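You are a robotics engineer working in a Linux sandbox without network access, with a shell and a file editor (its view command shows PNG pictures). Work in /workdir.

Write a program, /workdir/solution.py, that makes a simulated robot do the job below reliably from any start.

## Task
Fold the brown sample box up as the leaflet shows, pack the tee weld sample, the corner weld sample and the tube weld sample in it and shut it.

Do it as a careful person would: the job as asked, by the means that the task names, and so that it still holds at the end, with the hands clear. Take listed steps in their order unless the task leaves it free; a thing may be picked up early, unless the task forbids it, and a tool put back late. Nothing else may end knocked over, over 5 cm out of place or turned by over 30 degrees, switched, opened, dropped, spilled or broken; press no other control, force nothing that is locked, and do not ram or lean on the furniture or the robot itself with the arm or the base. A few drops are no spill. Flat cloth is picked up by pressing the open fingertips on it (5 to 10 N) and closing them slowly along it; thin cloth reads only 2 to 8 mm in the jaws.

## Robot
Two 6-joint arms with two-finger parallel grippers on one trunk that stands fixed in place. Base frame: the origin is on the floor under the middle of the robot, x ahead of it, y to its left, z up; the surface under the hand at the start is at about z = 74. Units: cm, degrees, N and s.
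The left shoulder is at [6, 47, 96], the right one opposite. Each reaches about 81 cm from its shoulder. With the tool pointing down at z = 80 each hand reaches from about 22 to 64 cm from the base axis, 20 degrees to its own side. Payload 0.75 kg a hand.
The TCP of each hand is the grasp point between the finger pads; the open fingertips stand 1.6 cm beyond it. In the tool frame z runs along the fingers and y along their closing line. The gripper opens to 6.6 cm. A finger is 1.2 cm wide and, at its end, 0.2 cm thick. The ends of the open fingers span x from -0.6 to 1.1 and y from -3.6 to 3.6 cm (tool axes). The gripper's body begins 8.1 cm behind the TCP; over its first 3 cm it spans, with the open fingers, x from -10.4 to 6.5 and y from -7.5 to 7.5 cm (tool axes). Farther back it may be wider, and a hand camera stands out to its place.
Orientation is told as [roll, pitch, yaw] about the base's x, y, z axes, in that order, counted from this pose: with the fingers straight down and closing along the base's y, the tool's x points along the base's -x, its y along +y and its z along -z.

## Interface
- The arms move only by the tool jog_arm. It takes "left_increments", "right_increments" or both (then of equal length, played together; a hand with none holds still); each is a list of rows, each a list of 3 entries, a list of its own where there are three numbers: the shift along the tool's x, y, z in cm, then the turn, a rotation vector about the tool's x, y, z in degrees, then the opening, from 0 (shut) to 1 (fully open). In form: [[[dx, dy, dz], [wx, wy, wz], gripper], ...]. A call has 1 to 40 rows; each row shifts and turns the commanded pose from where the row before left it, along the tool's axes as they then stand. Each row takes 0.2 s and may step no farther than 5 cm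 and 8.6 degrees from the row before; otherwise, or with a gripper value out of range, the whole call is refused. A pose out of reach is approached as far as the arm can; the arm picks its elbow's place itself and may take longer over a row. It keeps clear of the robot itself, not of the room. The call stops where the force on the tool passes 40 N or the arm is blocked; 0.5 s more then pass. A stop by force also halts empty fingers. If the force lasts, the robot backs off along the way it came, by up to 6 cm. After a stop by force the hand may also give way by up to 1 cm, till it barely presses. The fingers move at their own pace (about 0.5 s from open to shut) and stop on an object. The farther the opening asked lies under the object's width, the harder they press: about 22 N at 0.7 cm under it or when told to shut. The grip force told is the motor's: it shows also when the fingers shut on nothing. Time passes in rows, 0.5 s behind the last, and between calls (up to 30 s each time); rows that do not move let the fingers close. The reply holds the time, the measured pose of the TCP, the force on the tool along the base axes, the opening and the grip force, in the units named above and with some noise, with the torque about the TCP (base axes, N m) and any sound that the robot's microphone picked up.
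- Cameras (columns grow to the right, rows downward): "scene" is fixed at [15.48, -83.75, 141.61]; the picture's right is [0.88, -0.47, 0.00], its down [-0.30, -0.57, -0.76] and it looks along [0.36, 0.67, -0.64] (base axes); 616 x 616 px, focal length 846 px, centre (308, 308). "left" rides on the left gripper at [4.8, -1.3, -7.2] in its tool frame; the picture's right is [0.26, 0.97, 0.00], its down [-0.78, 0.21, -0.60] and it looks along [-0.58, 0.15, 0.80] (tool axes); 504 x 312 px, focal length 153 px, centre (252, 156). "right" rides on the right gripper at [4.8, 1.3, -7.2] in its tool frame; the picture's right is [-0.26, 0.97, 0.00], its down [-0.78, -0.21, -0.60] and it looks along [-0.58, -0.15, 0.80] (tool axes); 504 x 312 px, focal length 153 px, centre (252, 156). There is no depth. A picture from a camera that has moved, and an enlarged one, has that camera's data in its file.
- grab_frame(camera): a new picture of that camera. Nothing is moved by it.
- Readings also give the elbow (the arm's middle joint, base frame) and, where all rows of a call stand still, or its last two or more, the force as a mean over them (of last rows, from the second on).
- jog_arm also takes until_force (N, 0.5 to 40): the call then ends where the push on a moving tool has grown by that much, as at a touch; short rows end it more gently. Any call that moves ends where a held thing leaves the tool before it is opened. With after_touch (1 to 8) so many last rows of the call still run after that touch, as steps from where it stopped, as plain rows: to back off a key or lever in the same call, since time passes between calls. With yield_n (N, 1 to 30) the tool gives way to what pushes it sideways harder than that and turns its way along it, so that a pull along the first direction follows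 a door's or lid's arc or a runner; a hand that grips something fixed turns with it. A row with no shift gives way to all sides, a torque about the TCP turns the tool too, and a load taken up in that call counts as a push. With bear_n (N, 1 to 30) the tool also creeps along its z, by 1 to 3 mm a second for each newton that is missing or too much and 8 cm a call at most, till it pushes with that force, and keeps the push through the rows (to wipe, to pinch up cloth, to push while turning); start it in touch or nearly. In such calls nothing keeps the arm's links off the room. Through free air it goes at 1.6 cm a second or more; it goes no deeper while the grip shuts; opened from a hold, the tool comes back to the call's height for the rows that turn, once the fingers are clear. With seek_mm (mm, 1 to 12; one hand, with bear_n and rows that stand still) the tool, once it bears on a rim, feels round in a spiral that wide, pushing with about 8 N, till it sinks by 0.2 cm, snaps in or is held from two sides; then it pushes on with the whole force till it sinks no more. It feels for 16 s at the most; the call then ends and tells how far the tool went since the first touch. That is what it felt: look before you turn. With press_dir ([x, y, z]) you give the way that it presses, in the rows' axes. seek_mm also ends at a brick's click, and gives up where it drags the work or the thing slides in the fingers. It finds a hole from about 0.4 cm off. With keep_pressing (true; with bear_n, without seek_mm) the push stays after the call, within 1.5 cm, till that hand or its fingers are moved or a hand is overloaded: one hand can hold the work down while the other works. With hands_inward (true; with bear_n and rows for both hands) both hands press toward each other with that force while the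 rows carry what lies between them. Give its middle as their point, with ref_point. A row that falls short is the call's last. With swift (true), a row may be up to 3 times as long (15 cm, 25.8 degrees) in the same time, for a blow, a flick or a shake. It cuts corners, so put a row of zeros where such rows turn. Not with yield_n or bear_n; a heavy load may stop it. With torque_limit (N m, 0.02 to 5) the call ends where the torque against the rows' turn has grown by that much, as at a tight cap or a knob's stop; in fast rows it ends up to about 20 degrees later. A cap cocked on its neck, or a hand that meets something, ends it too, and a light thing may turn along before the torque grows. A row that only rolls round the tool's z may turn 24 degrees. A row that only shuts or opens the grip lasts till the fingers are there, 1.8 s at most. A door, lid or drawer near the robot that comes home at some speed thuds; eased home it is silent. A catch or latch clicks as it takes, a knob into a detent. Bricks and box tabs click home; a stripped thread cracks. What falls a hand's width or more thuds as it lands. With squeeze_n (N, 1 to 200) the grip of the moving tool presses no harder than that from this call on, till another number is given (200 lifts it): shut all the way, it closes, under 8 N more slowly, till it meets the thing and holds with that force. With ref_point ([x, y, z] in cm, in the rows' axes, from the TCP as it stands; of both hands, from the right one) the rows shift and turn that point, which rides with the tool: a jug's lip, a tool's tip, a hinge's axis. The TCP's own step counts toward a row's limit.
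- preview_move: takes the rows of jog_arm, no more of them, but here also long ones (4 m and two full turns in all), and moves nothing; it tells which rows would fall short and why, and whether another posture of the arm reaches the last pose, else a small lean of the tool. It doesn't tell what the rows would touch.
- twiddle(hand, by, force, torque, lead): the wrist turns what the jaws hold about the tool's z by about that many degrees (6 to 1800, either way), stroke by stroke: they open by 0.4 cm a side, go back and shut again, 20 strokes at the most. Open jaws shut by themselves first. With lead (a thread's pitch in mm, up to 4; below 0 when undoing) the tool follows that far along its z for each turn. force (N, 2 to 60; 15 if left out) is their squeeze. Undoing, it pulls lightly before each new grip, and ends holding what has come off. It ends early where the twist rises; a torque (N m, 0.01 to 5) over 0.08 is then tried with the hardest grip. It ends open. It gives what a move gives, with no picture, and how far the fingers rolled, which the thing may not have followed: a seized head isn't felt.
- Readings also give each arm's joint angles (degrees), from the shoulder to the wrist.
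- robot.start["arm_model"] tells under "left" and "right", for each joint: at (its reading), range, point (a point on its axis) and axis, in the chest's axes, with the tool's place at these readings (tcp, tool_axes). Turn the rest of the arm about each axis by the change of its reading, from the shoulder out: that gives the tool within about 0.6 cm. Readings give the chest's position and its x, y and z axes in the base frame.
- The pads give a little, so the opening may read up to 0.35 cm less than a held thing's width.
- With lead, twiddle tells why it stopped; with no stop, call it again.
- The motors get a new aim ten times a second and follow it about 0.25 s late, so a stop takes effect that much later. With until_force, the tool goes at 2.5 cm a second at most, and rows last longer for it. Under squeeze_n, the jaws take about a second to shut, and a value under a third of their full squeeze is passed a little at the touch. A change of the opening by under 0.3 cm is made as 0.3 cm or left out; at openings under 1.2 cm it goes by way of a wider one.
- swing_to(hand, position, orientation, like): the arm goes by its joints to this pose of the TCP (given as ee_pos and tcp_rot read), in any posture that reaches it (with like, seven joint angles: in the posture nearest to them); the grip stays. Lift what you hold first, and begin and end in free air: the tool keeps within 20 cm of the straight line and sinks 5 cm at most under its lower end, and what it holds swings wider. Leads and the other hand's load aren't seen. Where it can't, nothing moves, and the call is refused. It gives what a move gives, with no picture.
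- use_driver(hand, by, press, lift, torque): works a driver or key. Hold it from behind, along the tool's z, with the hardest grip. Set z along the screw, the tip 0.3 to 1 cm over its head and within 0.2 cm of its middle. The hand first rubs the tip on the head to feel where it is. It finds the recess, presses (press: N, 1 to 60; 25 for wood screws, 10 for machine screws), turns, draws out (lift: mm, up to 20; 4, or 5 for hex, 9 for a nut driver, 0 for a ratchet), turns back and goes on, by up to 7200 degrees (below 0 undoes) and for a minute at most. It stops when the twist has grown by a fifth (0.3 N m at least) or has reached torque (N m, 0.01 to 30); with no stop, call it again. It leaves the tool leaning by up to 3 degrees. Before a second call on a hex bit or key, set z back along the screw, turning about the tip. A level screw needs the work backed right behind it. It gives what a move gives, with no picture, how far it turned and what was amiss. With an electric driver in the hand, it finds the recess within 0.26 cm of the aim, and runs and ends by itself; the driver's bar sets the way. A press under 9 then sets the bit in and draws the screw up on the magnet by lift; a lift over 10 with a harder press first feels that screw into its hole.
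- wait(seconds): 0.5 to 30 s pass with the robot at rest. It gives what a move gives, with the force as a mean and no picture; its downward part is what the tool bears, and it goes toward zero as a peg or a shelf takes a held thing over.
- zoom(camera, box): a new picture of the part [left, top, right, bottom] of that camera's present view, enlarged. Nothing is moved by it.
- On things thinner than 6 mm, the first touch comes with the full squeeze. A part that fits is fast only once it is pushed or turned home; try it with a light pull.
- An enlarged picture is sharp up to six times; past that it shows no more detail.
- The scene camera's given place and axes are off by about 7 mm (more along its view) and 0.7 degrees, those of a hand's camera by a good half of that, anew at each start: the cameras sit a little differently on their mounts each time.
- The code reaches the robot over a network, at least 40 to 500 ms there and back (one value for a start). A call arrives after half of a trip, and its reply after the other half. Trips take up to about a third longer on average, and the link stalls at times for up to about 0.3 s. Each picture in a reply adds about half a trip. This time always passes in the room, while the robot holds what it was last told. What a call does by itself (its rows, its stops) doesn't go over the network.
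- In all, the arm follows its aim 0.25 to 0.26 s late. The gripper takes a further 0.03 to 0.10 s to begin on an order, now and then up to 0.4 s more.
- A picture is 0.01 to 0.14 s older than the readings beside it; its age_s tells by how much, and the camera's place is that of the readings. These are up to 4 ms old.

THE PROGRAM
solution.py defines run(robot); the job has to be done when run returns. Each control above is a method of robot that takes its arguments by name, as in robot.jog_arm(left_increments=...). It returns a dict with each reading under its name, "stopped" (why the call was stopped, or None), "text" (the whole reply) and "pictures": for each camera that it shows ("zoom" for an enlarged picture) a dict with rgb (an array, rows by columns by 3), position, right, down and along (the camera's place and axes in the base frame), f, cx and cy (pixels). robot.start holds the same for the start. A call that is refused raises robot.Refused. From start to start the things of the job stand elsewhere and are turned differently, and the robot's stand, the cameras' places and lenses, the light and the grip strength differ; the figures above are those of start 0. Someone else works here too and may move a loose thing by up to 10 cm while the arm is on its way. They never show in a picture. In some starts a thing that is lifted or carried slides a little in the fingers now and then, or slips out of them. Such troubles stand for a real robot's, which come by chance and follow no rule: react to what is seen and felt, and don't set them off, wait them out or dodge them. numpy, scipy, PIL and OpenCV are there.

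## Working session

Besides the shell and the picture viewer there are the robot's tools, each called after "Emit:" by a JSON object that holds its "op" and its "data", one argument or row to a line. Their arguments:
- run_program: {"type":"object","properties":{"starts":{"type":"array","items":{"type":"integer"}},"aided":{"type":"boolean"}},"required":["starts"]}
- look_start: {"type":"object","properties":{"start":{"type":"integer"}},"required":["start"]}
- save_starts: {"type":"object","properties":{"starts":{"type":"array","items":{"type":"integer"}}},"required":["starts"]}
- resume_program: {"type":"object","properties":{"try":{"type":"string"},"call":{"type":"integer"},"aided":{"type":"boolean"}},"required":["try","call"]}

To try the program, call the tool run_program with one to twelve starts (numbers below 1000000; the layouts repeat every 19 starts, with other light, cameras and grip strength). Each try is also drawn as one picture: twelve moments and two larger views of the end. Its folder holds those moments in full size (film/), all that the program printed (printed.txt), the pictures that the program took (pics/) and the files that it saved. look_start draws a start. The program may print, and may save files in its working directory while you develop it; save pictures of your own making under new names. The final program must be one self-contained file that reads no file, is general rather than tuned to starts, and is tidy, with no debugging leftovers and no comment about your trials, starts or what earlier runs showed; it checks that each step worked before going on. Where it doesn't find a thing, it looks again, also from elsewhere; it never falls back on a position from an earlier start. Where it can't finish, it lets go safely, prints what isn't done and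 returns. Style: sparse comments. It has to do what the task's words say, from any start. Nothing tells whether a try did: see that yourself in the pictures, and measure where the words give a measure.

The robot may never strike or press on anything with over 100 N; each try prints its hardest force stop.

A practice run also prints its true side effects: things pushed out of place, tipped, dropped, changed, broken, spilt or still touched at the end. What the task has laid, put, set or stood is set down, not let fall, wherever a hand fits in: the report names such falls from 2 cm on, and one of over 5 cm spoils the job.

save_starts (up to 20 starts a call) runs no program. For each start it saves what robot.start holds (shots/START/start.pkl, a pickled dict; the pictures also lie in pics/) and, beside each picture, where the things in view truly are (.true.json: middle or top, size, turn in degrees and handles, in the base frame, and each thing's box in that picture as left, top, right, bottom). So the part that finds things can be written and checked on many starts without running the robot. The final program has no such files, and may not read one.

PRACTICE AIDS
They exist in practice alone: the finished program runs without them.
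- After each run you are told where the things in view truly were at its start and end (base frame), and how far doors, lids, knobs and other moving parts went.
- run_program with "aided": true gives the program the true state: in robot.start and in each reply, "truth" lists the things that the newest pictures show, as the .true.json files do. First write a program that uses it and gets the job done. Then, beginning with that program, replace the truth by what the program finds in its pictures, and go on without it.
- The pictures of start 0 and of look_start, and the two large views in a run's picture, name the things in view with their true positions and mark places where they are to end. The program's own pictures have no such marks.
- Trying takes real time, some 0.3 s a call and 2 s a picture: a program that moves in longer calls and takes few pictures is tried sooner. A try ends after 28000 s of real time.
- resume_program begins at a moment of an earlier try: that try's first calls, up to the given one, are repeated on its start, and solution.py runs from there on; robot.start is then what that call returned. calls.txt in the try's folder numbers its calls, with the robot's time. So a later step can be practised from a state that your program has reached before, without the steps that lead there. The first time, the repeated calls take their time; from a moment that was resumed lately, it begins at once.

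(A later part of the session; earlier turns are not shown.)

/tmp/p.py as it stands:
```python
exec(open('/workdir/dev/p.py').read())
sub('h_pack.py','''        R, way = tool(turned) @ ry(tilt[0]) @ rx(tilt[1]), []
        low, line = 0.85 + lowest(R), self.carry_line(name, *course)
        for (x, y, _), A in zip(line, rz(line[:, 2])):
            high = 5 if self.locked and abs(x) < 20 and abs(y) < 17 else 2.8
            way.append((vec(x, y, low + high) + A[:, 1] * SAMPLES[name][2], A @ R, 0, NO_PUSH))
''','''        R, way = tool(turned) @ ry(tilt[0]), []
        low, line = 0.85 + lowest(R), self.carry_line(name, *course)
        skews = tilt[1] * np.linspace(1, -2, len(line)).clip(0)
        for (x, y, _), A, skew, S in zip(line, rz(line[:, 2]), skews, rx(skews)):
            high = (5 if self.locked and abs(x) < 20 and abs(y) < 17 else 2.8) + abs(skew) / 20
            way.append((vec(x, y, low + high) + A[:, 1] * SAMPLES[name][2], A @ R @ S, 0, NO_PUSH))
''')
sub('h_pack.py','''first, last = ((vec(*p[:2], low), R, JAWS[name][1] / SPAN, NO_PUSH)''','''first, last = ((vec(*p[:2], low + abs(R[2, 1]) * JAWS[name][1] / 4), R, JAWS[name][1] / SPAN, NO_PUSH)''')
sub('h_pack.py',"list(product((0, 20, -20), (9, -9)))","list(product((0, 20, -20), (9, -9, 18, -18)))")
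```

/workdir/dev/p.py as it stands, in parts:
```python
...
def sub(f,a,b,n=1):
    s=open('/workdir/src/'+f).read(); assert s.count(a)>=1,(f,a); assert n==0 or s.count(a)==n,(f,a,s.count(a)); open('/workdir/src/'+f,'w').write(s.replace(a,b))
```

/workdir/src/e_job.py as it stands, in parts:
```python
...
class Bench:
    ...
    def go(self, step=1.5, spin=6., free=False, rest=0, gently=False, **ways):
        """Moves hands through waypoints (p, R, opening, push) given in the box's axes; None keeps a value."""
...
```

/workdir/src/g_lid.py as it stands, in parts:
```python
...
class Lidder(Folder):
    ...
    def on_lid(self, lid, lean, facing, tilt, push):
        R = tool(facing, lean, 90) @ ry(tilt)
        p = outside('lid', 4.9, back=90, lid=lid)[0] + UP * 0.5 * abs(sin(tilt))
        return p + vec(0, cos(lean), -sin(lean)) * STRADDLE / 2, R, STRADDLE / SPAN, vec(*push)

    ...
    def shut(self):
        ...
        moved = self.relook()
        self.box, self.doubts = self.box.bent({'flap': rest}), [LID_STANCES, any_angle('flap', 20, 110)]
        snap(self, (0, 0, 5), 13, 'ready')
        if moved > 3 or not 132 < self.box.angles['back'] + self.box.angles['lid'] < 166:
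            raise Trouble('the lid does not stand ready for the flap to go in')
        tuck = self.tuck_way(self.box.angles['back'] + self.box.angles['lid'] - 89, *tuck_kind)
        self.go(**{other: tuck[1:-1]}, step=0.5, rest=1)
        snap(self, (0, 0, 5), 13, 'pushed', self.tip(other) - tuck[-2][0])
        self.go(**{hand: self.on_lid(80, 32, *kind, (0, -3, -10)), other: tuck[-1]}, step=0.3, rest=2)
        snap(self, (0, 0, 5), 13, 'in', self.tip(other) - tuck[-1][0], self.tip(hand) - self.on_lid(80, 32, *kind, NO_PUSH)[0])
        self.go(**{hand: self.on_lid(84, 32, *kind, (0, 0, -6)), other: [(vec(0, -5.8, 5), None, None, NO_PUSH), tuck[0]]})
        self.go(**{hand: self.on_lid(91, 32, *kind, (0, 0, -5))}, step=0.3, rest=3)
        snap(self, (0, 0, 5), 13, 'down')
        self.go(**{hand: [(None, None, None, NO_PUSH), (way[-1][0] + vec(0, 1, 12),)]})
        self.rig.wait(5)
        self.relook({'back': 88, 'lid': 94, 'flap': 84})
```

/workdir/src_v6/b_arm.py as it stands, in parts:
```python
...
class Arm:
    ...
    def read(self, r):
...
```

Emit:
{"op": "resume_program", "data": {
  "try": "099_start79",
  "call": 415,
  "aided": true
}}

```text
start 79: the program ran to its end; ended at 924 s after 157 calls; force stops 0; side effects: none; picture: runs/103_start79/film.png
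truly, at the start (base frame, cm): brown sample box middle [37.2, 5.8, 74.1], turned -56.0 degrees; tee weld sample middle [22.3, 22.8, 75.0], turned -1.0 degrees; brown sample box inside top [37.3, 5.9, 74.3], turned -56.0 degrees; corner weld sample middle [27.9, 33.6, 75.0], turned 73.0 degrees; tube weld sample middle [55.1, -1.7, 75.0], turned -70.0 degrees; brown sample box wall top middle [29.0, 0.3, 74.1], turned to -0.0 degrees (shut 90.0, open 0.0); brown sample box inner wall middle [27.1, -1.0, 74.1], turned to 0.0 degrees (shut 90.0, open 0.0); brown sample box front wall middle [30.9, 1.6, 74.1], turned to -0.0 degrees (shut 90.0, open 0.0); brown sample box left front ear middle [24.5, 10.7, 74.1], turned to -0.0 degrees (shut 90.0, open 0.0); brown sample box right front ear middle [37.0, -7.7, 74.1], turned to -0.0 degrees (shut 90.0, open 0.0); brown sample box left side middle [30.9, 15.0, 74.1], turned to 0.0 degrees (shut 90.0, open 0.0); brown sample box right side middle [43.4, -3.3, 74.1], turned to 0.0 degrees (shut 90.0, open 0.0); brown sample box back wall middle [43.5, 10.1, 74.1], turned to -0.0 degrees (shut 90.0, open 0.0); brown sample box left back ear middle [37.2, 19.3, 74.1], turned to 0.0 degrees (shut 90.0, open 0.0); brown sample box right back ear middle [49.6, 0.9, 74.1], turned to 0.0 degrees (shut 90.0, open 0.0); brown sample box left lid wing middle [43.9, 22.6, 74.1], turned to 0.0 degrees (shut 90.0, open 0.0)
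truly, at the end (base frame, cm): brown sample box middle [34.1, -1.6, 74.1], turned -37.0 degrees; brown sample box inside top [34.2, -1.5, 74.3], turned -37.0 degrees; brown sample box right front ear middle [36.3, -9.9, 76.1], turned to 89.5 degrees (shut 90.0, open 0.0); brown sample box wall top middle [30.9, -5.9, 78.1], turned to 79.2 degrees (shut 90.0, open 0.0); brown sample box front wall middle [30.7, -6.1, 76.1], turned to 89.3 degrees (shut 90.0, open 0.0); brown sample box inner wall middle [31.2, -5.6, 76.3], turned to 99.6 degrees (shut 90.0, open 0.0); brown sample box left lid wing middle [27.7, 4.0, 76.3], turned to 97.7 degrees (shut 90.0, open 0.0); brown sample box left side middle [26.9, 3.9, 76.1], turned to 91.6 degrees (shut 90.0, open 0.0); brown sample box lid flap middle [31.4, -5.2, 75.9], turned to 82.8 degrees (shut 90.0, open 0.0); brown sample box right side middle [41.5, -7.1, 76.1], turned to 90.0 degrees (shut 90.0, open 0.0); brown sample box back wall middle [37.6, 3.0, 76.1], turned to 87.1 degrees (shut 90.0, open 0.0); brown sample box right lid wing middle [41.3, -6.3, 76.3], turned to 98.5 degrees (shut 90.0, open 0.0); brown sample box lid middle [34.6, -1.0, 77.7], turned to 96.6 degrees (shut 90.0, open 0.0); brown sample box right back ear middle [42.9, -1.5, 76.1], turned to 89.3 degrees (shut 90.0, open 0.0); sample box leaflet middle [68.7, 26.6, 87.3], turned -48.0 degrees
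truly, parts that move: brown sample box wall top turns from 90 (shut) to 0 (open) degrees: -0 at the start, -0 to 79.2 on the way, 79.2 at the end; brown sample box inner wall turns from 90 (shut) to 0 (open) degrees: 0 at the start, 0 to 99.9 on the way, 99.6 at the end; brown sample box front wall turns from 90 (shut) to 0 (open) degrees: -0 at the start, -0 to 89.4 on the way, 89.3 at the end; brown sample box left front ear turns from 90 (shut) to 0 (open) degrees: -0 at the start, -0 to -0 on the way, -0 at the end; brown sample box right front ear turns from 90 (shut) to 0 (open) degrees: -0 at the start, -0 to 89.5 on the way, 89.5 at the end; brown sample box left side turns from 90 (shut) to 0 (open) degrees: 0 at the start, 0 to 91.6 on the way, 91.6 at the end; brown sample box right side turns from 90 (shut) to 0 (open) degrees: 0 at the start, 0 to 90.1 on the way, 90 at the end; brown sample box back wall turns from 90 (shut) to 0 (open) degrees: -0 at the start, -0 to 91 on the way, 87.1 at the end
```

```bash
cd /workdir && grep -v 'sample?\|gap\|^share' runs/103_start79/log.txt | grep -v '^  look.*bw=[34]' | tail -n +12 | cut -c1-170
```

```text
  spotted #451 t=732 corner [26.8 34.1 76. ] err[-1.1  0.5  3. ]
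TROUBLE pack the corner sample the corner sample is not in the jaws
  snap #454 t=737  bw=39/40 lw=100/98 rw=108 fl=61/60 [ 34.9  -0.6 -32.6] err[0.1 0.9 1.4]
STEP pack the corner sample 2
transfer corner ('left', (((0, 0.3, 90), [(-13.8, 7), (-9, 0.5)]), 180, (0, -18)))
  spotted #466 t=750 corner [21.2 39.8 76. ] err[-1.3  0.4  2. ]
STEP pack the corner sample 3
nudge ((0.12838742853269802), 'left', ((-6.330814061452706), 0, 40, 30), None)
  TEXT 470 left hand out of reach, approached as far as the arm can: row 5 (row 5: the arm would meet the robot's body; short by 1.4 cm and 11.0 degrees)
TROUBLE pack the corner sample a hand was stopped: out of reach
  snap #471 t=758  bw=40 lw=100/98 rw=108 fl=62/60 [ 35.   -0.6 -32.7] err[0.2 0.9 1.3]
STEP pack the corner sample 4
nudge ((0.18189448589253554), 'left', ((18.82118424656928), 0, 55, 30), None)
  TEXT 482 left hand out of reach, approached as far as the arm can: row 18 (row 18: the arm would meet the robot's body; short by 0.3 cm and 5.0 degrees)
TROUBLE pack the corner sample a hand was stopped: out of reach
  snap #483 t=776  bw=40 lw=101/98 rw=108 fl=60/60 [ 35.   -0.6 -32.8] err[0.2 0.9 1.2]
STEP pack the corner sample 5
nudge ((0.13523844325065393), 'left', ((-6.337835083900188), 180, 40, 60), None)
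  TEXT 494 left hand out of reach, approached as far as the arm can: row 6 (row 6: the arm would meet the robot's body; short by 1.8 cm and 8.0 degrees)
TROUBLE pack the corner sample a hand was stopped: out of reach
  snap #495 t=792  bw=40 lw=100/98 rw=108 fl=60/60 [ 35.   -0.7 -32.7] err[0.2 0.8 1.3]
STEP pack the corner sample 6
nudge ((0.3194494150564047), 'left', ((-6.231237226157575), 225, 40, 60), None)
  spotted #512 t=816 corner [27.3 34.6 74. ] err[-1.   0.6  1. ] tube [ 54.9 -17.4  20. ] err[ 0.5  1.1 92. ]
STEP pack the corner sample 7
transfer corner ('left', (((0, 0.3, 90), [(-13.8, 7), (-9, 0.5)]), 0, (0, 18)))
  spotted #519 t=825 corner [27.2 34.6 74. ] err[-1.1  0.6  1. ]
  spotted #528 t=845 tee [31.  2. 58.] err[  0.    0.5 182. ] corner [35.2 -0.7 56. ] err[0.1 0.6 0. ]
STEP pack the tube sample 0
transfer tube ('right', (((5, 0.3, 90), []), 45, (0, 0)))
  spotted #535 t=856 tube [ 54.9 -17.3  20. ] err[ 0.5  1.2 92. ]
  spotted #544 t=873 tube [39.5 -2.9 56. ] err[ 0.3  0.8 91. ] corner [35.2 -0.5 56. ] err[0.1 0.8 0. ] tee [31.   2.1 56. ] err[  0.    0.6 180. ]
CHECKPOINT pack_all #544 t=873 real 149
STEP shut the lid 0
  snap #552 t=891 drawn bw=41/91 lid=0/61 lw=101/98 rw=108/99 fl=60/59 [ 35.   -0.6 -33. ] err[0.1 0.7 1. ]
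  look #557 t=897  463/0 bw=91/91 lid=62/61 lw=101/98 rw=108/99 fl=60/59 [ 34.3  -1.  -34.1] err[0.2 0.7 0.9]
  snap #558 t=897 ready bw=91/91 lid=62/61 lw=101/98 rw=108/99 fl=60/59 [ 34.3  -1.  -34.1] err[0.2 0.7 0.9]
  snap #560 t=902 pushed [ 0.23 -0.16 -0.19] bw=91/83 lid=62/70 lw=101 rw=108/99 fl=60/107 [ 34.3  -1.  -34.1] err[-0.   0.6  1.9]
  snap #562 t=905 in [ 0.4  -0.42 -0.52] [0.48 0.8  0.75] bw=91/84 lid=62/76 lw=101 rw=108/99 fl=60/102 [ 34.3  -1.  -34.1] err[-0.3  0.6  2.9]
  snap #565 t=909 down bw=91/87 lid=62/97 lw=101/98 rw=108/98 fl=60/83 [ 34.3  -1.  -34.1] err[0.1 0.5 2.9]
  look #570 t=918  491/2 bw=86/87 lid=92/97 lw=101/98 rw=108/98 fl=84/83 [ 34.3  -1.  -35.6] err[0.2 0.6 1.4]
CHECKPOINT shut_lid #572 t=924 real 192
DONE #572 t=924
```

```bash
cd /workdir && python3 - <<'EOF'
exec(open('/workdir/dev/p.py').read())
sub('g_lid.py',"self.go(**{hand: self.on_lid(80, 32, *kind, (0, -3, -10)), other: tuck[-1]}, step=0.3, rest=2)","self.go(**{hand: [self.on_lid(80, 32, *kind, (0, -3, -force)) for force in (8, 13, 18)], other: tuck[-1]}, step=0.3, rest=3)")
EOF
dev/mk.sh "" ""
```

```text
(no output)
```

Emit:
{"op": "run_program", "data": {
  "starts": [200,201,202,203,204,205,206,207,208,209,210,211],
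  "aided": true
}}

```text
start 200: the program ran to its end; ended at 1003 s after 508 calls; force stops 1, the hardest at 40 N; side effects: none; picture: runs/104_start200/film.png
truly, at the start (base frame, cm): brown sample box middle [40.6, 12.9, 74.1], turned -64.0 degrees; tee weld sample middle [35.9, 34.5, 75.0], turned 124.0 degrees; brown sample box inside top [40.7, 13.0, 74.3], turned -64.0 degrees; corner weld sample middle [24.6, 31.6, 75.0], turned -96.0 degrees; tube weld sample middle [52.8, -5.5, 75.0], turned -95.0 degrees; brown sample box right front ear middle [38.4, -0.5, 74.1], turned to -0.0 degrees (shut 90.0, open 0.0); brown sample box inner wall middle [29.6, 7.6, 74.1], turned to 0.0 degrees (shut 90.0, open 0.0); brown sample box wall top middle [31.6, 8.6, 74.1], turned to -0.0 degrees (shut 90.0, open 0.0); brown sample box front wall middle [33.7, 9.6, 74.1], turned to -0.0 degrees (shut 90.0, open 0.0); brown sample box right side middle [45.4, 2.9, 74.1], turned to 0.0 degrees (shut 90.0, open 0.0); brown sample box left side middle [35.7, 22.9, 74.1], turned to 0.0 degrees (shut 90.0, open 0.0); brown sample box left back ear middle [42.5, 26.2, 74.1], turned to 0.0 degrees (shut 90.0, open 0.0); brown sample box right back ear middle [52.2, 6.2, 74.1], turned to 0.0 degrees (shut 90.0, open 0.0); brown sample box left front ear middle [28.8, 19.5, 74.1], turned to -0.0 degrees (shut 90.0, open 0.0); brown sample box left lid wing middle [49.7, 28.5, 74.1], turned to 0.0 degrees (shut 90.0, open 0.0); brown sample box back wall middle [47.4, 16.2, 74.1], turned to -0.0 degrees (shut 90.0, open 0.0)
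truly, at the end (base frame, cm): brown sample box middle [35.9, 4.0, 78.0], turned -13.0 degrees; tee weld sample middle [35.9, 34.5, 75.0], turned 124.0 degrees; brown sample box inside top [35.9, 4.3, 77.9], turned -13.0 degrees; corner weld sample middle [24.6, 31.6, 75.0], turned -96.0 degrees; tube weld sample middle [54.4, -15.5, 75.0], turned -93.0 degrees; brown sample box lid flap middle [40.2, 23.4, 74.7], turned to 21.2 degrees (shut 90.0, open 0.0); brown sample box lid middle [38.8, 17.0, 74.2], turned to -0.0 degrees (shut 90.0, open 0.0); brown sample box right lid wing middle [47.1, 15.4, 75.5], turned to 96.6 degrees (shut 90.0, open 0.0); brown sample box left lid wing middle [30.5, 19.1, 75.5], turned to 97.8 degrees (shut 90.0, open 0.0); brown sample box front wall middle [35.3, 1.2, 83.2], turned to 89.3 degrees (shut 90.0, open 0.0); brown sample box wall top middle [35.6, 2.8, 84.5], turned to 80.5 degrees (shut 90.0, open 0.0); brown sample box inner wall middle [35.4, 1.8, 82.9], turned to 98.3 degrees (shut 90.0, open 0.0); brown sample box back wall middle [37.2, 10.1, 74.1], turned to 42.2 degrees (shut 90.0, open 0.0); brown sample box right back ear middle [43.8, 7.4, 76.1], turned to 100.1 degrees (shut 90.0, open 0.0); brown sample box left back ear middle [30.3, 10.7, 75.7], turned to 88.8 degrees (shut 90.0, open 0.0); brown sample box right side middle [45.1, 3.3, 79.4], turned to 89.7 degrees (shut 90.0, open 0.0)
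truly, parts that move: brown sample box right front ear turns from 90 (shut) to 0 (open) degrees: -0 at the start, -67.6 to 163.1 on the way, 89.5 at the end; brown sample box inner wall turns from 90 (shut) to 0 (open) degrees: 0 at the start, 0 to 109.2 on the way, 98.3 at the end; brown sample box wall top turns from 90 (shut) to 0 (open) degrees: -0 at the start, -0 to 97.7 on the way, 80.5 at the end; brown sample box front wall turns from 90 (shut) to 0 (open) degrees: -0 at the start, -0 to 91.6 on the way, 89.3 at the end; brown sample box right side turns from 90 (shut) to 0 (open) degrees: 0 at the start, -0.2 to 157.7 on the way, 89.7 at the end; brown sample box left side turns from 90 (shut) to 0 (open) degrees: 0 at the start, -0.5 to 158.9 on the way, 91.1 at the end; brown sample box left back ear turns from 90 (shut) to 0 (open) degrees: 0 at the start, -72.9 to 172 on the way, 88.8 at the end; brown sample box right back ear turns from 90 (shut) to 0 (open) degrees: 0 at the start, -67.6 to 172 on the way, 100.1 at the end

start 201: the program ran to its end; ended at 863 s after 490 calls; force stops 0; side effects: none; picture: runs/104_start201/film.png
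truly, at the start (base frame, cm): brown sample box middle [37.9, 10.3, 74.1], turned -56.0 degrees; tee weld sample middle [35.7, 30.4, 75.0], turned 58.0 degrees; brown sample box inside top [38.0, 10.4, 74.3], turned -56.0 degrees; corner weld sample middle [25.5, 32.5, 75.0], turned -79.0 degrees; tube weld sample middle [52.6, -7.6, 75.0], turned 123.0 degrees; brown sample box right front ear middle [37.6, -3.2, 74.1], turned to -0.0 degrees (shut 90.0, open 0.0); brown sample box front wall middle [31.5, 6.1, 74.1], turned to -0.0 degrees (shut 90.0, open 0.0); brown sample box wall top middle [29.6, 4.8, 74.1], turned to -0.0 degrees (shut 90.0, open 0.0); brown sample box inner wall middle [27.7, 3.6, 74.1], turned to 0.0 degrees (shut 90.0, open 0.0); brown sample box right side middle [44.0, 1.1, 74.1], turned to 0.0 degrees (shut 90.0, open 0.0); brown sample box right back ear middle [50.3, 5.3, 74.1], turned to 0.0 degrees (shut 90.0, open 0.0); brown sample box back wall middle [44.2, 14.6, 74.1], turned to -0.0 degrees (shut 90.0, open 0.0); brown sample box left front ear middle [25.3, 15.3, 74.1], turned to -0.0 degrees (shut 90.0, open 0.0); brown sample box left side middle [31.7, 19.6, 74.1], turned to 0.0 degrees (shut 90.0, open 0.0); brown sample box left back ear middle [38.0, 23.7, 74.1], turned to 0.0 degrees (shut 90.0, open 0.0); brown sample box right lid wing middle [55.9, 10.3, 74.1], turned to 0.0 degrees (shut 90.0, open 0.0)
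truly, at the end (base frame, cm): brown sample box middle [34.3, -1.0, 74.1], turned -34.0 degrees; brown sample box inside top [34.4, -0.9, 74.3], turned -34.0 degrees; brown sample box right front ear middle [36.9, -9.2, 76.1], turned to 89.5 degrees (shut 90.0, open 0.0); brown sample box wall top middle [31.3, -5.5, 78.1], turned to 80.0 degrees (shut 90.0, open 0.0); brown sample box front wall middle [31.1, -5.7, 76.1], turned to 89.3 degrees (shut 90.0, open 0.0); brown sample box inner wall middle [31.5, -5.1, 76.3], turned to 98.8 degrees (shut 90.0, open 0.0); brown sample box left lid wing middle [27.5, 4.2, 76.3], turned to 96.5 degrees (shut 90.0, open 0.0); brown sample box lid flap middle [31.8, -4.8, 75.9], turned to 83.5 degrees (shut 90.0, open 0.0); brown sample box left side middle [26.8, 4.1, 76.1], turned to 91.3 degrees (shut 90.0, open 0.0); brown sample box right side middle [41.9, -6.1, 76.1], turned to 89.7 degrees (shut 90.0, open 0.0); brown sample box back wall middle [37.5, 3.7, 76.1], turned to 87.5 degrees (shut 90.0, open 0.0); brown sample box right lid wing middle [41.7, -5.4, 76.3], turned to 97.1 degrees (shut 90.0, open 0.0); brown sample box lid middle [34.7, -0.5, 77.7], turned to 96.0 degrees (shut 90.0, open 0.0); brown sample box right back ear middle [43.0, -0.5, 76.1], turned to 89.3 degrees (shut 90.0, open 0.0); sample box leaflet middle [69.9, 34.8, 87.3], turned -38.0 degrees
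truly, parts that move: brown sample box right front ear turns from 90 (shut) to 0 (open) degrees: -0 at the start, -67.9 to 164.7 on the way, 89.5 at the end; brown sample box front wall turns from 90 (shut) to 0 (open) degrees: -0 at the start, -0 to 91.6 on the way, 89.3 at the end; brown sample box wall top turns from 90 (shut) to 0 (open) degrees: -0 at the start, -0 to 98.4 on the way, 80 at the end; brown sample box inner wall turns from 90 (shut) to 0 (open) degrees: 0 at the start, 0 to 110.5 on the way, 98.8 at the end; brown sample box right side turns from 90 (shut) to 0 (open) degrees: 0 at the start, 0 to 158.1 on the way, 89.7 at the end; brown sample box right back ear turns from 90 (shut) to 0 (open) degrees: 0 at the start, -67.8 to 172 on the way, 89.3 at the end; brown sample box back wall turns from 90 (shut) to 0 (open) degrees: -0 at the start, -0.3 to 90.9 on the way, 87.5 at the end; brown sample box left front ear turns from 90 (shut) to 0 (open) degrees: -0 at the start, -69.5 to 168.3 on the way, 89.5 at the end

start 202: the program ran to its end; ended at 827 s after 523 calls; force stops 0; side effects: none; picture: runs/104_start202/film.png
truly, at the start (base frame, cm): brown sample box middle [46.5, -2.7, 74.1], turned 75.0 degrees; tee weld sample middle [27.7, 23.3, 75.0], turned -3.0 degrees; brown sample box inside top [46.3, -2.7, 74.3], turned 75.0 degrees; corner weld sample middle [43.9, 33.5, 75.0], turned -1.0 degrees; tube weld sample middle [29.0, -13.8, 75.0], turned 9.0 degrees; brown sample box right lid wing middle [34.6, 10.9, 74.1], turned to 0.0 degrees (shut 90.0, open 0.0); brown sample box right back ear middle [42.0, 10.0, 74.1], turned to 0.0 degrees (shut 90.0, open 0.0); brown sample box left lid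 wing middle [29.4, -8.6, 74.1], turned to 0.0 degrees (shut 90.0, open 0.0); brown sample box left back ear middle [36.3, -11.5, 74.1], turned to 0.0 degrees (shut 90.0, open 0.0); brown sample box lid middle [32.2, 1.1, 74.1], turned to -0.0 degrees (shut 90.0, open 0.0); brown sample box lid flap middle [25.8, 2.8, 74.1], turned to 0.0 degrees (shut 90.0, open 0.0); brown sample box right side middle [49.3, 8.1, 74.1], turned to 0.0 degrees (shut 90.0, open 0.0); brown sample box back wall middle [39.1, -0.7, 74.1], turned to -0.0 degrees (shut 90.0, open 0.0); brown sample box left side middle [43.6, -13.4, 74.1], turned to 0.0 degrees (shut 90.0, open 0.0); brown sample box right front ear middle [56.8, 6.0, 74.1], turned to -0.0 degrees (shut 90.0, open 0.0); brown sample box left front ear middle [51.1, -15.4, 74.1], turned to -0.0 degrees (shut 90.0, open 0.0)
truly, at the end (base frame, cm): brown sample box middle [34.8, -0.8, 74.1], turned -34.0 degrees; brown sample box inside top [34.9, -0.7, 74.3], turned -34.0 degrees; brown sample box left back ear middle [32.1, 7.4, 76.0], turned to 89.6 degrees (shut 90.0, open 0.0); brown sample box wall top middle [31.9, -5.3, 78.1], turned to 80.4 degrees (shut 90.0, open 0.0); brown sample box left lid wing middle [28.0, 4.4, 76.3], turned to 97.1 degrees (shut 90.0, open 0.0); brown sample box front wall middle [31.7, -5.5, 76.1], turned to 89.3 degrees (shut 90.0, open 0.0); brown sample box left side middle [27.3, 4.2, 76.1], turned to 91.7 degrees (shut 90.0, open 0.0); brown sample box inner wall middle [32.1, -4.9, 76.3], turned to 98.4 degrees (shut 90.0, open 0.0); brown sample box lid flap middle [32.3, -4.6, 75.9], turned to 83.0 degrees (shut 90.0, open 0.0); brown sample box back wall middle [38.0, 4.0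, 76.1], turned to 87.1 degrees (shut 90.0, open 0.0); brown sample box right side middle [42.5, -5.8, 76.1], turned to 89.9 degrees (shut 90.0, open 0.0); brown sample box lid middle [35.2, -0.2, 77.7], turned to 96.4 degrees (shut 90.0, open 0.0)
truly, parts that move: brown sample box right lid wing turns from 90 (shut) to 0 (open) degrees: 0 at the start, 0 to 170.2 on the way, 96.1 at the end; brown sample box right back ear turns from 90 (shut) to 0 (open) degrees: 0 at the start, -62 to 172 on the way, 99.7 at the end; brown sample box left lid wing turns from 90 (shut) to 0 (open) degrees: 0 at the start, 0 to 170.6 on the way, 97.1 at the end; brown sample box left back ear turns from 90 (shut) to 0 (open) degrees: 0 at the start, -71.3 to 172 on the way, 89.6 at the end; brown sample box lid turns from 90 (shut) to 0 (open) degrees: -0 at the start, -3.1 to 96.4 on the way, 96.4 at the end; brown sample box lid flap turns from 90 (shut) to 0 (open) degrees: 0 at the start, 0 to 113.3 on the way, 83 at the end; brown sample box right side turns from 90 (shut) to 0 (open) degrees: 0 at the start, 0 to 156 on the way, 89.9 at the end; brown sample box back wall turns from 90 (shut) to 0 (open) degrees: -0 at the start, -0.4 to 91.1 on the way, 87.1 at the end

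start 203: the program ran to its end; ended at 969 s after 553 calls; force stops 0; side effects: none; picture: runs/104_start203/film.png
truly, at the start (base frame, cm): brown sample box middle [37.6, -10.2, 74.1], turned -102.0 degrees; tee weld sample middle [37.4, 15.7, 75.0], turned -55.0 degrees; brown sample box inside top [37.8, -10.3, 74.3], turned -102.0 degrees; corner weld sample middle [51.5, 9.7, 75.0], turned 161.0 degrees; tube weld sample middle [38.7, -29.1, 75.0], turned -5.0 degrees; brown sample box left front ear middle [32.4, 2.2, 74.1], turned to -0.0 degrees (shut 90.0, open 0.0); brown sample box right side middle [35.2, -21.1, 74.1], turned to 0.0 degrees (shut 90.0, open 0.0); brown sample box left side middle [40.0, 0.6, 74.1], turned to 0.0 degrees (shut 90.0, open 0.0); brown sample box right front ear middle [27.7, -19.4, 74.1], turned to -0.0 degrees (shut 90.0, open 0.0); brown sample box right back ear middle [42.6, -22.7, 74.1], turned to 0.0 degrees (shut 90.0, open 0.0); brown sample box left back ear middle [47.3, -1.0, 74.1], turned to 0.0 degrees (shut 90.0, open 0.0); brown sample box front wall middle [30.2, -8.6, 74.1], turned to -0.0 degrees (shut 90.0, open 0.0); brown sample box back wall middle [45.1, -11.9, 74.1], turned to -0.0 degrees (shut 90.0, open 0.0); brown sample box right lid wing middle [50.1, -23.3, 74.1], turned to 0.0 degrees (shut 90.0, open 0.0); brown sample box wall top middle [27.9, -8.1, 74.1], turned to -0.0 degrees (shut 90.0, open 0.0); brown sample box inner wall middle [25.7, -7.7, 74.1], turned to -0.0 degrees (shut 90.0, open 0.0)
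truly, at the end (base frame, cm): brown sample box middle [34.1, -1.5, 74.1], turned -40.0 degrees; brown sample box inside top [34.2, -1.4, 74.3], turned -40.0 degrees; brown sample box wall top middle [30.6, -5.6, 78.1], turned to 78.8 degrees (shut 90.0, open 0.0); brown sample box left back ear middle [32.2, 7.0, 76.1], turned to 89.3 degrees (shut 90.0, open 0.0); brown sample box front wall middle [30.4, -5.9, 76.1], turned to 89.4 degrees (shut 90.0, open 0.0); brown sample box inner wall middle [30.9, -5.3, 76.3], turned to 99.9 degrees (shut 90.0, open 0.0); brown sample box lid flap middle [31.2, -5.0, 75.9], turned to 83.1 degrees (shut 90.0, open 0.0); brown sample box left lid wing middle [27.9, 4.4, 76.3], turned to 96.0 degrees (shut 90.0, open 0.0); brown sample box left side middle [27.1, 4.4, 76.1], turned to 90.4 degrees (shut 90.0, open 0.0); brown sample box right side middle [41.0, -7.4, 76.1], turned to 91.8 degrees (shut 90.0, open 0.0); brown sample box back wall middle [37.8, 2.9, 76.1], turned to 87.1 degrees (shut 90.0, open 0.0); brown sample box lid middle [34.5, -1.0, 77.7], turned to 96.3 degrees (shut 90.0, open 0.0)
truly, parts that move: brown sample box left front ear turns from 90 (shut) to 0 (open) degrees: -0 at the start, -55.4 to 164.5 on the way, 89.5 at the end; brown sample box right side turns from 90 (shut) to 0 (open) degrees: 0 at the start, -0.1 to 157.7 on the way, 91.8 at the end; brown sample box left side turns from 90 (shut) to 0 (open) degrees: 0 at the start, 0 to 153.1 on the way, 90.4 at the end; brown sample box right front ear turns from 90 (shut) to 0 (open) degrees: -0 at the start, -68.3 to 167 on the way, 89.5 at the end; brown sample box right back ear turns from 90 (shut) to 0 (open) degrees: 0 at the start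, -68.2 to 172 on the way, 95.6 at the end; brown sample box left back ear turns from 90 (shut) to 0 (open) degrees: 0 at the start, -55.4 to 172 on the way, 89.3 at the end; brown sample box front wall turns from 90 (shut) to 0 (open) degrees: -0 at the start, -0.2 to 91.6 on the way, 89.4 at the end; brown sample box back wall turns from 90 (shut) to 0 (open) degrees: -0 at the start, -0.1 to 90.9 on the way, 87.1 at the end

start 204: the program ran to its end; ended at 919 s after 607 calls; force stops 0; side effects: none; picture: runs/104_start204/film.png
truly, at the start (base frame, cm): brown sample box middle [39.4, -1.7, 74.1], turned 58.0 degrees; tee weld sample middle [52.8, 22.2, 75.0], turned 81.0 degrees; brown sample box inside top [39.3, -1.6, 74.3], turned 58.0 degrees; corner weld sample middle [34.3, 20.8, 75.0], turned 90.0 degrees; tube weld sample middle [44.7, -22.8, 75.0], turned 49.0 degrees; brown sample box right lid wing middle [32.0, 14.7, 74.1], turned to 0.0 degrees (shut 90.0, open 0.0); brown sample box right back ear middle [38.8, 11.7, 74.1], turned to 0.0 degrees (shut 90.0, open 0.0); brown sample box right side middle [45.3, 7.7, 74.1], turned to 0.0 degrees (shut 90.0, open 0.0); brown sample box left side middle [33.6, -11.2, 74.1], turned to 0.0 degrees (shut 90.0, open 0.0); brown sample box lid middle [26.9, 6.0, 74.1], turned to -0.0 degrees (shut 90.0, open 0.0); brown sample box back wall middle [32.9, 2.3, 74.1], turned to -0.0 degrees (shut 90.0, open 0.0); brown sample box left back ear middle [27.2, -7.2, 74.1], turned to 0.0 degrees (shut 90.0, open 0.0); brown sample box left front ear middle [40.2, -15.2, 74.1], turned to 0.0 degrees (shut 90.0, open 0.0); brown sample box lid flap middle [21.2, 9.5, 74.1],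 turned to -0.0 degrees (shut 90.0, open 0.0); brown sample box right front ear middle [51.8, 3.7, 74.1], turned to -0.0 degrees (shut 90.0, open 0.0); brown sample box front wall middle [45.9, -5.7, 74.1], turned to -0.0 degrees (shut 90.0, open 0.0)
truly, at the end (base frame, cm): brown sample box middle [35.2, -8.9, 74.1], turned -37.0 degrees; tee weld sample middle [31.2, -6.4, 75.3], turned -128.0 degrees; brown sample box inside top [35.3, -8.8, 74.3], turned -37.0 degrees; corner weld sample middle [35.3, -9.1, 75.3], turned 52.0 degrees; tube weld sample middle [39.2, -12.4, 75.3], turned 51.0 degrees; brown sample box wall top middle [32.0, -13.2, 78.1], turned to 79.7 degrees (shut 90.0, open 0.0); brown sample box front wall middle [31.8, -13.5, 76.1], turned to 89.3 degrees (shut 90.0, open 0.0); brown sample box inner wall middle [32.2, -12.9, 76.3], turned to 99.0 degrees (shut 90.0, open 0.0); brown sample box lid flap middle [39.8, -2.8, 88.0], turned to 62.2 degrees (shut 90.0, open 0.0); brown sample box right lid wing middle [46.4, -8.3, 82.4], turned to 96.1 degrees (shut 90.0, open 0.0); brown sample box left lid wing middle [32.8, 2.0, 82.4], turned to 97.4 degrees (shut 90.0, open 0.0); brown sample box right back ear middle [43.9, -8.8, 76.0], turned to 89.2 degrees (shut 90.0, open 0.0); brown sample box left side middle [28.0, -3.5, 76.1], turned to 91.8 degrees (shut 90.0, open 0.0); brown sample box lid middle [40.5, -2.0, 82.1], turned to 42.2 degrees (shut 90.0, open 0.0); brown sample box back wall middle [39.5, -3.3, 75.5], turned to 44.8 degrees (shut 90.0, open 0.0); brown sample box left back ear middle [33.0, -0.5, 76.0], turned to 89.1 degrees (shut 90.0, open 0.0)
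truly, parts that move: brown sample box right lid wing turns from 90 (shut) to 0 (open) degrees: 0 at the start, 0 to 171.1 on the way, 96.1 at the end; brown sample box right back ear turns from 90 (shut) to 0 (open) degrees: 0 at the start, -63.9 to 172 on the way, 89.2 at the end; brown sample box right side turns from 90 (shut) to 0 (open) degrees: 0 at the start, -0.1 to 155.7 on the way, 91.7 at the end; brown sample box left side turns from 90 (shut) to 0 (open) degrees: 0 at the start, 0 to 158 on the way, 91.8 at the end; brown sample box lid turns from 90 (shut) to 0 (open) degrees: -0 at the start, -3.1 to 81.2 on the way, 42.2 at the end; brown sample box back wall turns from 90 (shut) to 0 (open) degrees: -0 at the start, -1.8 to 91.1 on the way, 44.8 at the end; brown sample box left back ear turns from 90 (shut) to 0 (open) degrees: 0 at the start, -70.6 to 172 on the way, 89.1 at the end; brown sample box left front ear turns from 90 (shut) to 0 (open) degrees: 0 at the start, -70.7 to 162.7 on the way, 89.5 at the end

start 205: the program ran to its end; ended at 792 s after 511 calls; force stops 0; side effects: none; picture: runs/104_start205/film.png
truly, at the start (base frame, cm): brown sample box middle [40.6, -12.4, 74.1], turned -102.0 degrees; tee weld sample middle [41.3, 22.4, 75.0], turned 65.0 degrees; brown sample box inside top [40.7, -12.5, 74.3], turned -102.0 degrees; corner weld sample middle [41.3, 11.2, 75.0], turned -83.0 degrees; tube weld sample middle [30.3, -27.7, 75.0], turned 121.0 degrees; brown sample box right back ear middle [45.6, -24.8, 74.1], turned to 0.0 degrees (shut 90.0, open 0.0); brown sample box left front ear middle [35.3, 0.0, 74.1], turned to -0.0 degrees (shut 90.0, open 0.0); brown sample box right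 side middle [38.2, -23.3, 74.1], turned to 0.0 degrees (shut 90.0, open 0.0); brown sample box right lid wing middle [53.1, -25.4, 74.1], turned to 0.0 degrees (shut 90.0, open 0.0); brown sample box left side middle [42.9, -1.6, 74.1], turned to 0.0 degrees (shut 90.0, open 0.0); brown sample box right front ear middle [30.7, -21.7, 74.1], turned to -0.0 degrees (shut 90.0, open 0.0); brown sample box back wall middle [48.0, -14.0, 74.1], turned to -0.0 degrees (shut 90.0, open 0.0); brown sample box lid middle [55.0, -15.5, 74.1], turned to -0.0 degrees (shut 90.0, open 0.0); brown sample box inner wall middle [28.7, -9.9, 74.1], turned to 0.0 degrees (shut 90.0, open 0.0); brown sample box wall top middle [30.9, -10.4, 74.1], turned to -0.0 degrees (shut 90.0, open 0.0); brown sample box front wall middle [33.1, -10.8, 74.1], turned to -0.0 degrees (shut 90.0, open 0.0)
truly, at the end (base frame, cm): brown sample box middle [32.6, -5.1, 78.0], turned -42.0 degrees; tee weld sample middle [42.1, 30.2, 75.0], turned 64.0 degrees; brown sample box inside top [32.7, -4.9, 78.0], turned -42.0 degrees; corner weld sample middle [32.0, 27.4, 75.0], turned -81.0 degrees; tube weld sample middle [32.6, -32.2, 75.0], turned 123.0 degrees; brown sample box lid flap middle [45.9, 9.6, 74.7], turned to 19.8 degrees (shut 90.0, open 0.0); brown sample box lid middle [41.5, 4.8, 74.2], turned to 0.0 degrees (shut 90.0, open 0.0); brown sample box right lid wing middle [48.0, -0.8, 75.5], turned to 98.0 degrees (shut 90.0, open 0.0); brown sample box left lid wing middle [35.4, 10.6, 75.5], turned to 98.1 degrees (shut 90.0, open 0.0); brown sample box right side middle [40.3, -10.2, 79.4], turned to 90.1 degrees (shut 90.0, open 0.0); brown sample box back wall middle [36.7, -0.5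, 74.1], turned to 42.2 degrees (shut 90.0, open 0.0); brown sample box right back ear middle [41.1, -6.1, 76.1], turned to 100.1 degrees (shut 90.0, open 0.0); brown sample box left back ear middle [30.9, 3.4, 75.8], turned to 92.2 degrees (shut 90.0, open 0.0); brown sample box wall top middle [31.7, -6.0, 84.5], turned to 79.7 degrees (shut 90.0, open 0.0); brown sample box inner wall middle [31.1, -6.8, 82.9], turned to 99.1 degrees (shut 90.0, open 0.0); brown sample box front wall middle [30.7, -7.2, 83.2], turned to 89.3 degrees (shut 90.0, open 0.0)
truly, parts that move: brown sample box right back ear turns from 90 (shut) to 0 (open) degrees: 0 at the start, -69.9 to 172 on the way, 100.1 at the end; brown sample box left front ear turns from 90 (shut) to 0 (open) degrees: -0 at the start, -57.8 to 164.4 on the way, 89.5 at the end; brown sample box right side turns from 90 (shut) to 0 (open) degrees: 0 at the start, 0 to 158.6 on the way, 90.1 at the end; brown sample box right lid wing turns from 90 (shut) to 0 (open) degrees: 0 at the start, 0 to 171.6 on the way, 98 at the end; brown sample box left side turns from 90 (shut) to 0 (open) degrees: 0 at the start, -0.2 to 154.2 on the way, 91.1 at the end; brown sample box right front ear turns from 90 (shut) to 0 (open) degrees: -0 at the start, -69.9 to 165.7 on the way, 89.5 at the end; brown sample box back wall turns from 90 (shut) to 0 (open) degrees: -0 at the start, -1.1 to 89.3 on the way, 42.2 at the end; brown sample box lid turns from 90 (shut) to 0 (open) degrees: -0 at the start, -2.4 to 3.4 on the way, 0 at the end

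start 206: the program ran to its end; ended at 920 s after 512 calls; force stops 0; side effects: none; picture: runs/104_start206/film.png
truly, at the start (base frame, cm): brown sample box middle [34.3, 2.6, 74.1], turned -97.0 degrees; tee weld sample middle [59.3, 14.1, 75.0], turned 152.0 degrees; brown sample box inside top [34.4, 2.6, 74.3], turned -97.0 degrees; corner weld sample middle [28.6, 19.8, 75.0], turned -7.0 degrees; tube weld sample middle [36.2, -28.5, 75.0], turned 78.0 degrees; brown sample box right side middle [33.0, -8.4, 74.1], turned to 0.0 degrees (shut 90.0, open 0.0); brown sample box right back ear middle [40.5, -9.3, 74.1], turned to 0.0 degrees (shut 90.0, open 0.0); brown sample box right front ear middle [25.3, -7.5, 74.1], turned to -0.0 degrees (shut 90.0, open 0.0); brown sample box left side middle [35.5, 13.6, 74.1], turned to 0.0 degrees (shut 90.0, open 0.0); brown sample box right lid wing middle [48.0, -9.2, 74.1], turned to 0.0 degrees (shut 90.0, open 0.0); brown sample box left back ear middle [43.0, 12.7, 74.1], turned to 0.0 degrees (shut 90.0, open 0.0); brown sample box left front ear middle [27.8, 14.5, 74.1], turned to -0.0 degrees (shut 90.0, open 0.0); brown sample box back wall middle [41.8, 1.7, 74.1], turned to -0.0 degrees (shut 90.0, open 0.0); brown sample box front wall middle [26.7, 3.5, 74.1], turned to -0.0 degrees (shut 90.0, open 0.0); brown sample box wall top middle [24.4, 3.7, 74.1], turned to -0.0 degrees (shut 90.0, open 0.0); brown sample box inner wall middle [22.2, 4.0, 74.1], turned to -0.0 degrees (shut 90.0, open 0.0)
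truly, at the end (base frame, cm): brown sample box middle [34.1, -1.3, 74.1], turned -34.0 degrees; brown sample box inside top [34.2, -1.1, 74.3], turned -34.0 degrees; brown sample box left back ear middle [31.4, 7.0, 76.0], turned to 90.7 degrees (shut 90.0, open 0.0); brown sample box wall top middle [31.1, -5.7, 78.1], turned to 80.0 degrees (shut 90.0, open 0.0); brown sample box front wall middle [31.0, -6.0, 76.1], turned to 89.3 degrees (shut 90.0, open 0.0); brown sample box inner wall middle [31.4, -5.4, 76.3], turned to 98.8 degrees (shut 90.0, open 0.0); brown sample box left lid wing middle [27.4, 3.9, 76.3], turned to 97.6 degrees (shut 90.0, open 0.0); brown sample box left side middle [26.6, 3.8, 76.1], turned to 91.6 degrees (shut 90.0, open 0.0); brown sample box back wall middle [37.4, 3.5, 76.1], turned to 87.2 degrees (shut 90.0, open 0.0); brown sample box right side middle [41.7, -6.4, 76.1], turned to 91.2 degrees (shut 90.0, open 0.0); brown sample box right lid wing middle [41.5, -5.6, 76.3], turned to 98.3 degrees (shut 90.0, open 0.0); brown sample box lid middle [34.5, -0.7, 77.7], turned to 96.5 degrees (shut 90.0, open 0.0); brown sample box right back ear middle [42.8, -0.7, 76.0], turned to 90.3 degrees (shut 90.0, open 0.0)
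truly, parts that move: brown sample box right side turns from 90 (shut) to 0 (open) degrees: 0 at the start, -0.1 to 155 on the way, 91.2 at the end; brown sample box right back ear turns from 90 (shut) to 0 (open) degrees: 0 at the start, -63.4 to 172 on the way, 90.3 at the end; brown sample box right front ear turns from 90 (shut) to 0 (open) degrees: -0 at the start, -63.5 to 166.6 on the way, 89.5 at the end; brown sample box left side turns from 90 (shut) to 0 (open) degrees: 0 at the start, 0 to 157.8 on the way, 91.6 at the end; brown sample box right lid wing turns from 90 (shut) to 0 (open) degrees: 0 at the start, 0 to 172 on the way, 98.3 at the end; brown sample box left back ear turns from 90 (shut) to 0 (open) degrees: 0 at the start, -70.2 to 172 on the way, 90.7 at the end; brown sample box left front ear turns from 90 (shut) to 0 (open) degrees: -0 at the start, -70.3 to 162.6 on the way, 89.5 at the end; brown sample box back wall turns from 90 (shut) to 0 (open) degrees: -0 at the start, -0.4 to 91.1 on the way, 87.2 at the end

start 207: the program ran to its end; ended at 831 s after 517 calls; force stops 0; side effects: none; picture: runs/104_start207/film.png
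truly, at the start (base frame, cm): brown sample box middle [41.0, 4.3, 74.1], turned -63.0 degrees; tee weld sample middle [35.3, 31.4, 75.0], turned -142.0 degrees; brown sample box inside top [41.2, 4.4, 74.3], turned -63.0 degrees; corner weld sample middle [29.1, 25.3, 75.0], turned -23.0 degrees; tube weld sample middle [61.0, -7.0, 75.0], turned 22.0 degrees; brown sample box right front ear middle [39.2, -9.1, 74.1], turned to -0.0 degrees (shut 90.0, open 0.0); brown sample box wall top middle [32.2, -0.2, 74.1], turned to -0.0 degrees (shut 90.0, open 0.0); brown sample box front wall middle [34.2, 0.9, 74.1], turned to -0.0 degrees (shut 90.0, open 0.0); brown sample box inner wall middle [30.2, -1.2, 74.1], turned to 0.0 degrees (shut 90.0, open 0.0); sample box leaflet middle [57.4, 48.3, 87.3], turned -51.0 degrees; brown sample box right side middle [46.1, -5.6, 74.1], turned to 0.0 degrees (shut 90.0, open 0.0); brown sample box left front ear middle [29.1, 10.7, 74.1], turned to -0.0 degrees (shut 90.0, open 0.0); brown sample box left lid wing middle [49.8, 20.1, 74.1], turned to 0.0 degrees (shut 90.0, open 0.0); brown sample box right back ear middle [52.8, -2.1, 74.1], turned to 0.0 degrees (shut 90.0, open 0.0); brown sample box back wall middle [47.8, 7.8, 74.1], turned to -0.0 degrees (shut 90.0, open 0.0); brown sample box left back ear middle [42.7, 17.6, 74.1], turned to 0.0 degrees (shut 90.0, open 0.0)
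truly, at the end (base frame, cm): brown sample box middle [35.0, -0.3, 74.1], turned -35.0 degrees; brown sample box inside top [35.1, -0.2, 74.3], turned -35.0 degrees; brown sample box wall top middle [32.0, -4.7, 78.1], turned to 82.7 degrees (shut 90.0, open 0.0); brown sample box front wall middle [31.8, -5.0, 76.1], turned to 89.3 degrees (shut 90.0, open 0.0); brown sample box inner wall middle [32.2, -4.4, 76.2], turned to 97.0 degrees (shut 90.0, open 0.0); brown sample box lid flap middle [32.4, -4.0, 75.9], turned to 81.8 degrees (shut 90.0, open 0.0); brown sample box left lid wing middle [28.3, 5.0, 76.3], turned to 97.7 degrees (shut 90.0, open 0.0); brown sample box left side middle [27.5, 4.9, 76.1], turned to 91.2 degrees (shut 90.0, open 0.0); brown sample box right side middle [42.5, -5.5, 76.1], turned to 90.0 degrees (shut 90.0, open 0.0); brown sample box right lid wing middle [42.4, -4.7, 76.3], turned to 96.3 degrees (shut 90.0, open 0.0); brown sample box left front ear middle [26.5, -0.9, 76.0], turned to 89.5 degrees (shut 90.0, open 0.0); brown sample box back wall middle [38.3, 4.5, 76.1], turned to 87.1 degrees (shut 90.0, open 0.0); sample box leaflet middle [57.4, 48.3, 87.3], turned -51.0 degrees; brown sample box lid middle [35.4, 0.3, 77.7], turned to 96.5 degrees (shut 90.0, open 0.0)
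truly, parts that move: brown sample box right front ear turns from 90 (shut) to 0 (open) degrees: -0 at the start, -69.3 to 164 on the way, 89.5 at the end; brown sample box wall top turns from 90 (shut) to 0 (open) degrees: -0 at the start, -0 to 98.5 on the way, 82.7 at the end; brown sample box front wall turns from 90 (shut) to 0 (open) degrees: -0 at the start, -0 to 91.6 on the way, 89.3 at the end; brown sample box inner wall turns from 90 (shut) to 0 (open) degrees: 0 at the start, 0 to 109.8 on the way, 97 at the end; brown sample box right side turns from 90 (shut) to 0 (open) degrees: 0 at the start, -0.1 to 158.2 on the way, 90 at the end; brown sample box left front ear turns from 90 (shut) to 0 (open) degrees: -0 at the start, -73.5 to 170.8 on the way, 89.5 at the end; brown sample box left lid wing turns from 90 (shut) to 0 (open) degrees: 0 at the start, 0 to 172 on the way, 97.7 at the end; brown sample box right back ear turns from 90 (shut) to 0 (open) degrees: 0 at the start, -69.2 to 172 on the way, 100.5 at the end

start 208: the program ran to its end; ended at 751 s after 516 calls; force stops 0; side effects: none; picture: runs/104_start208/film.png
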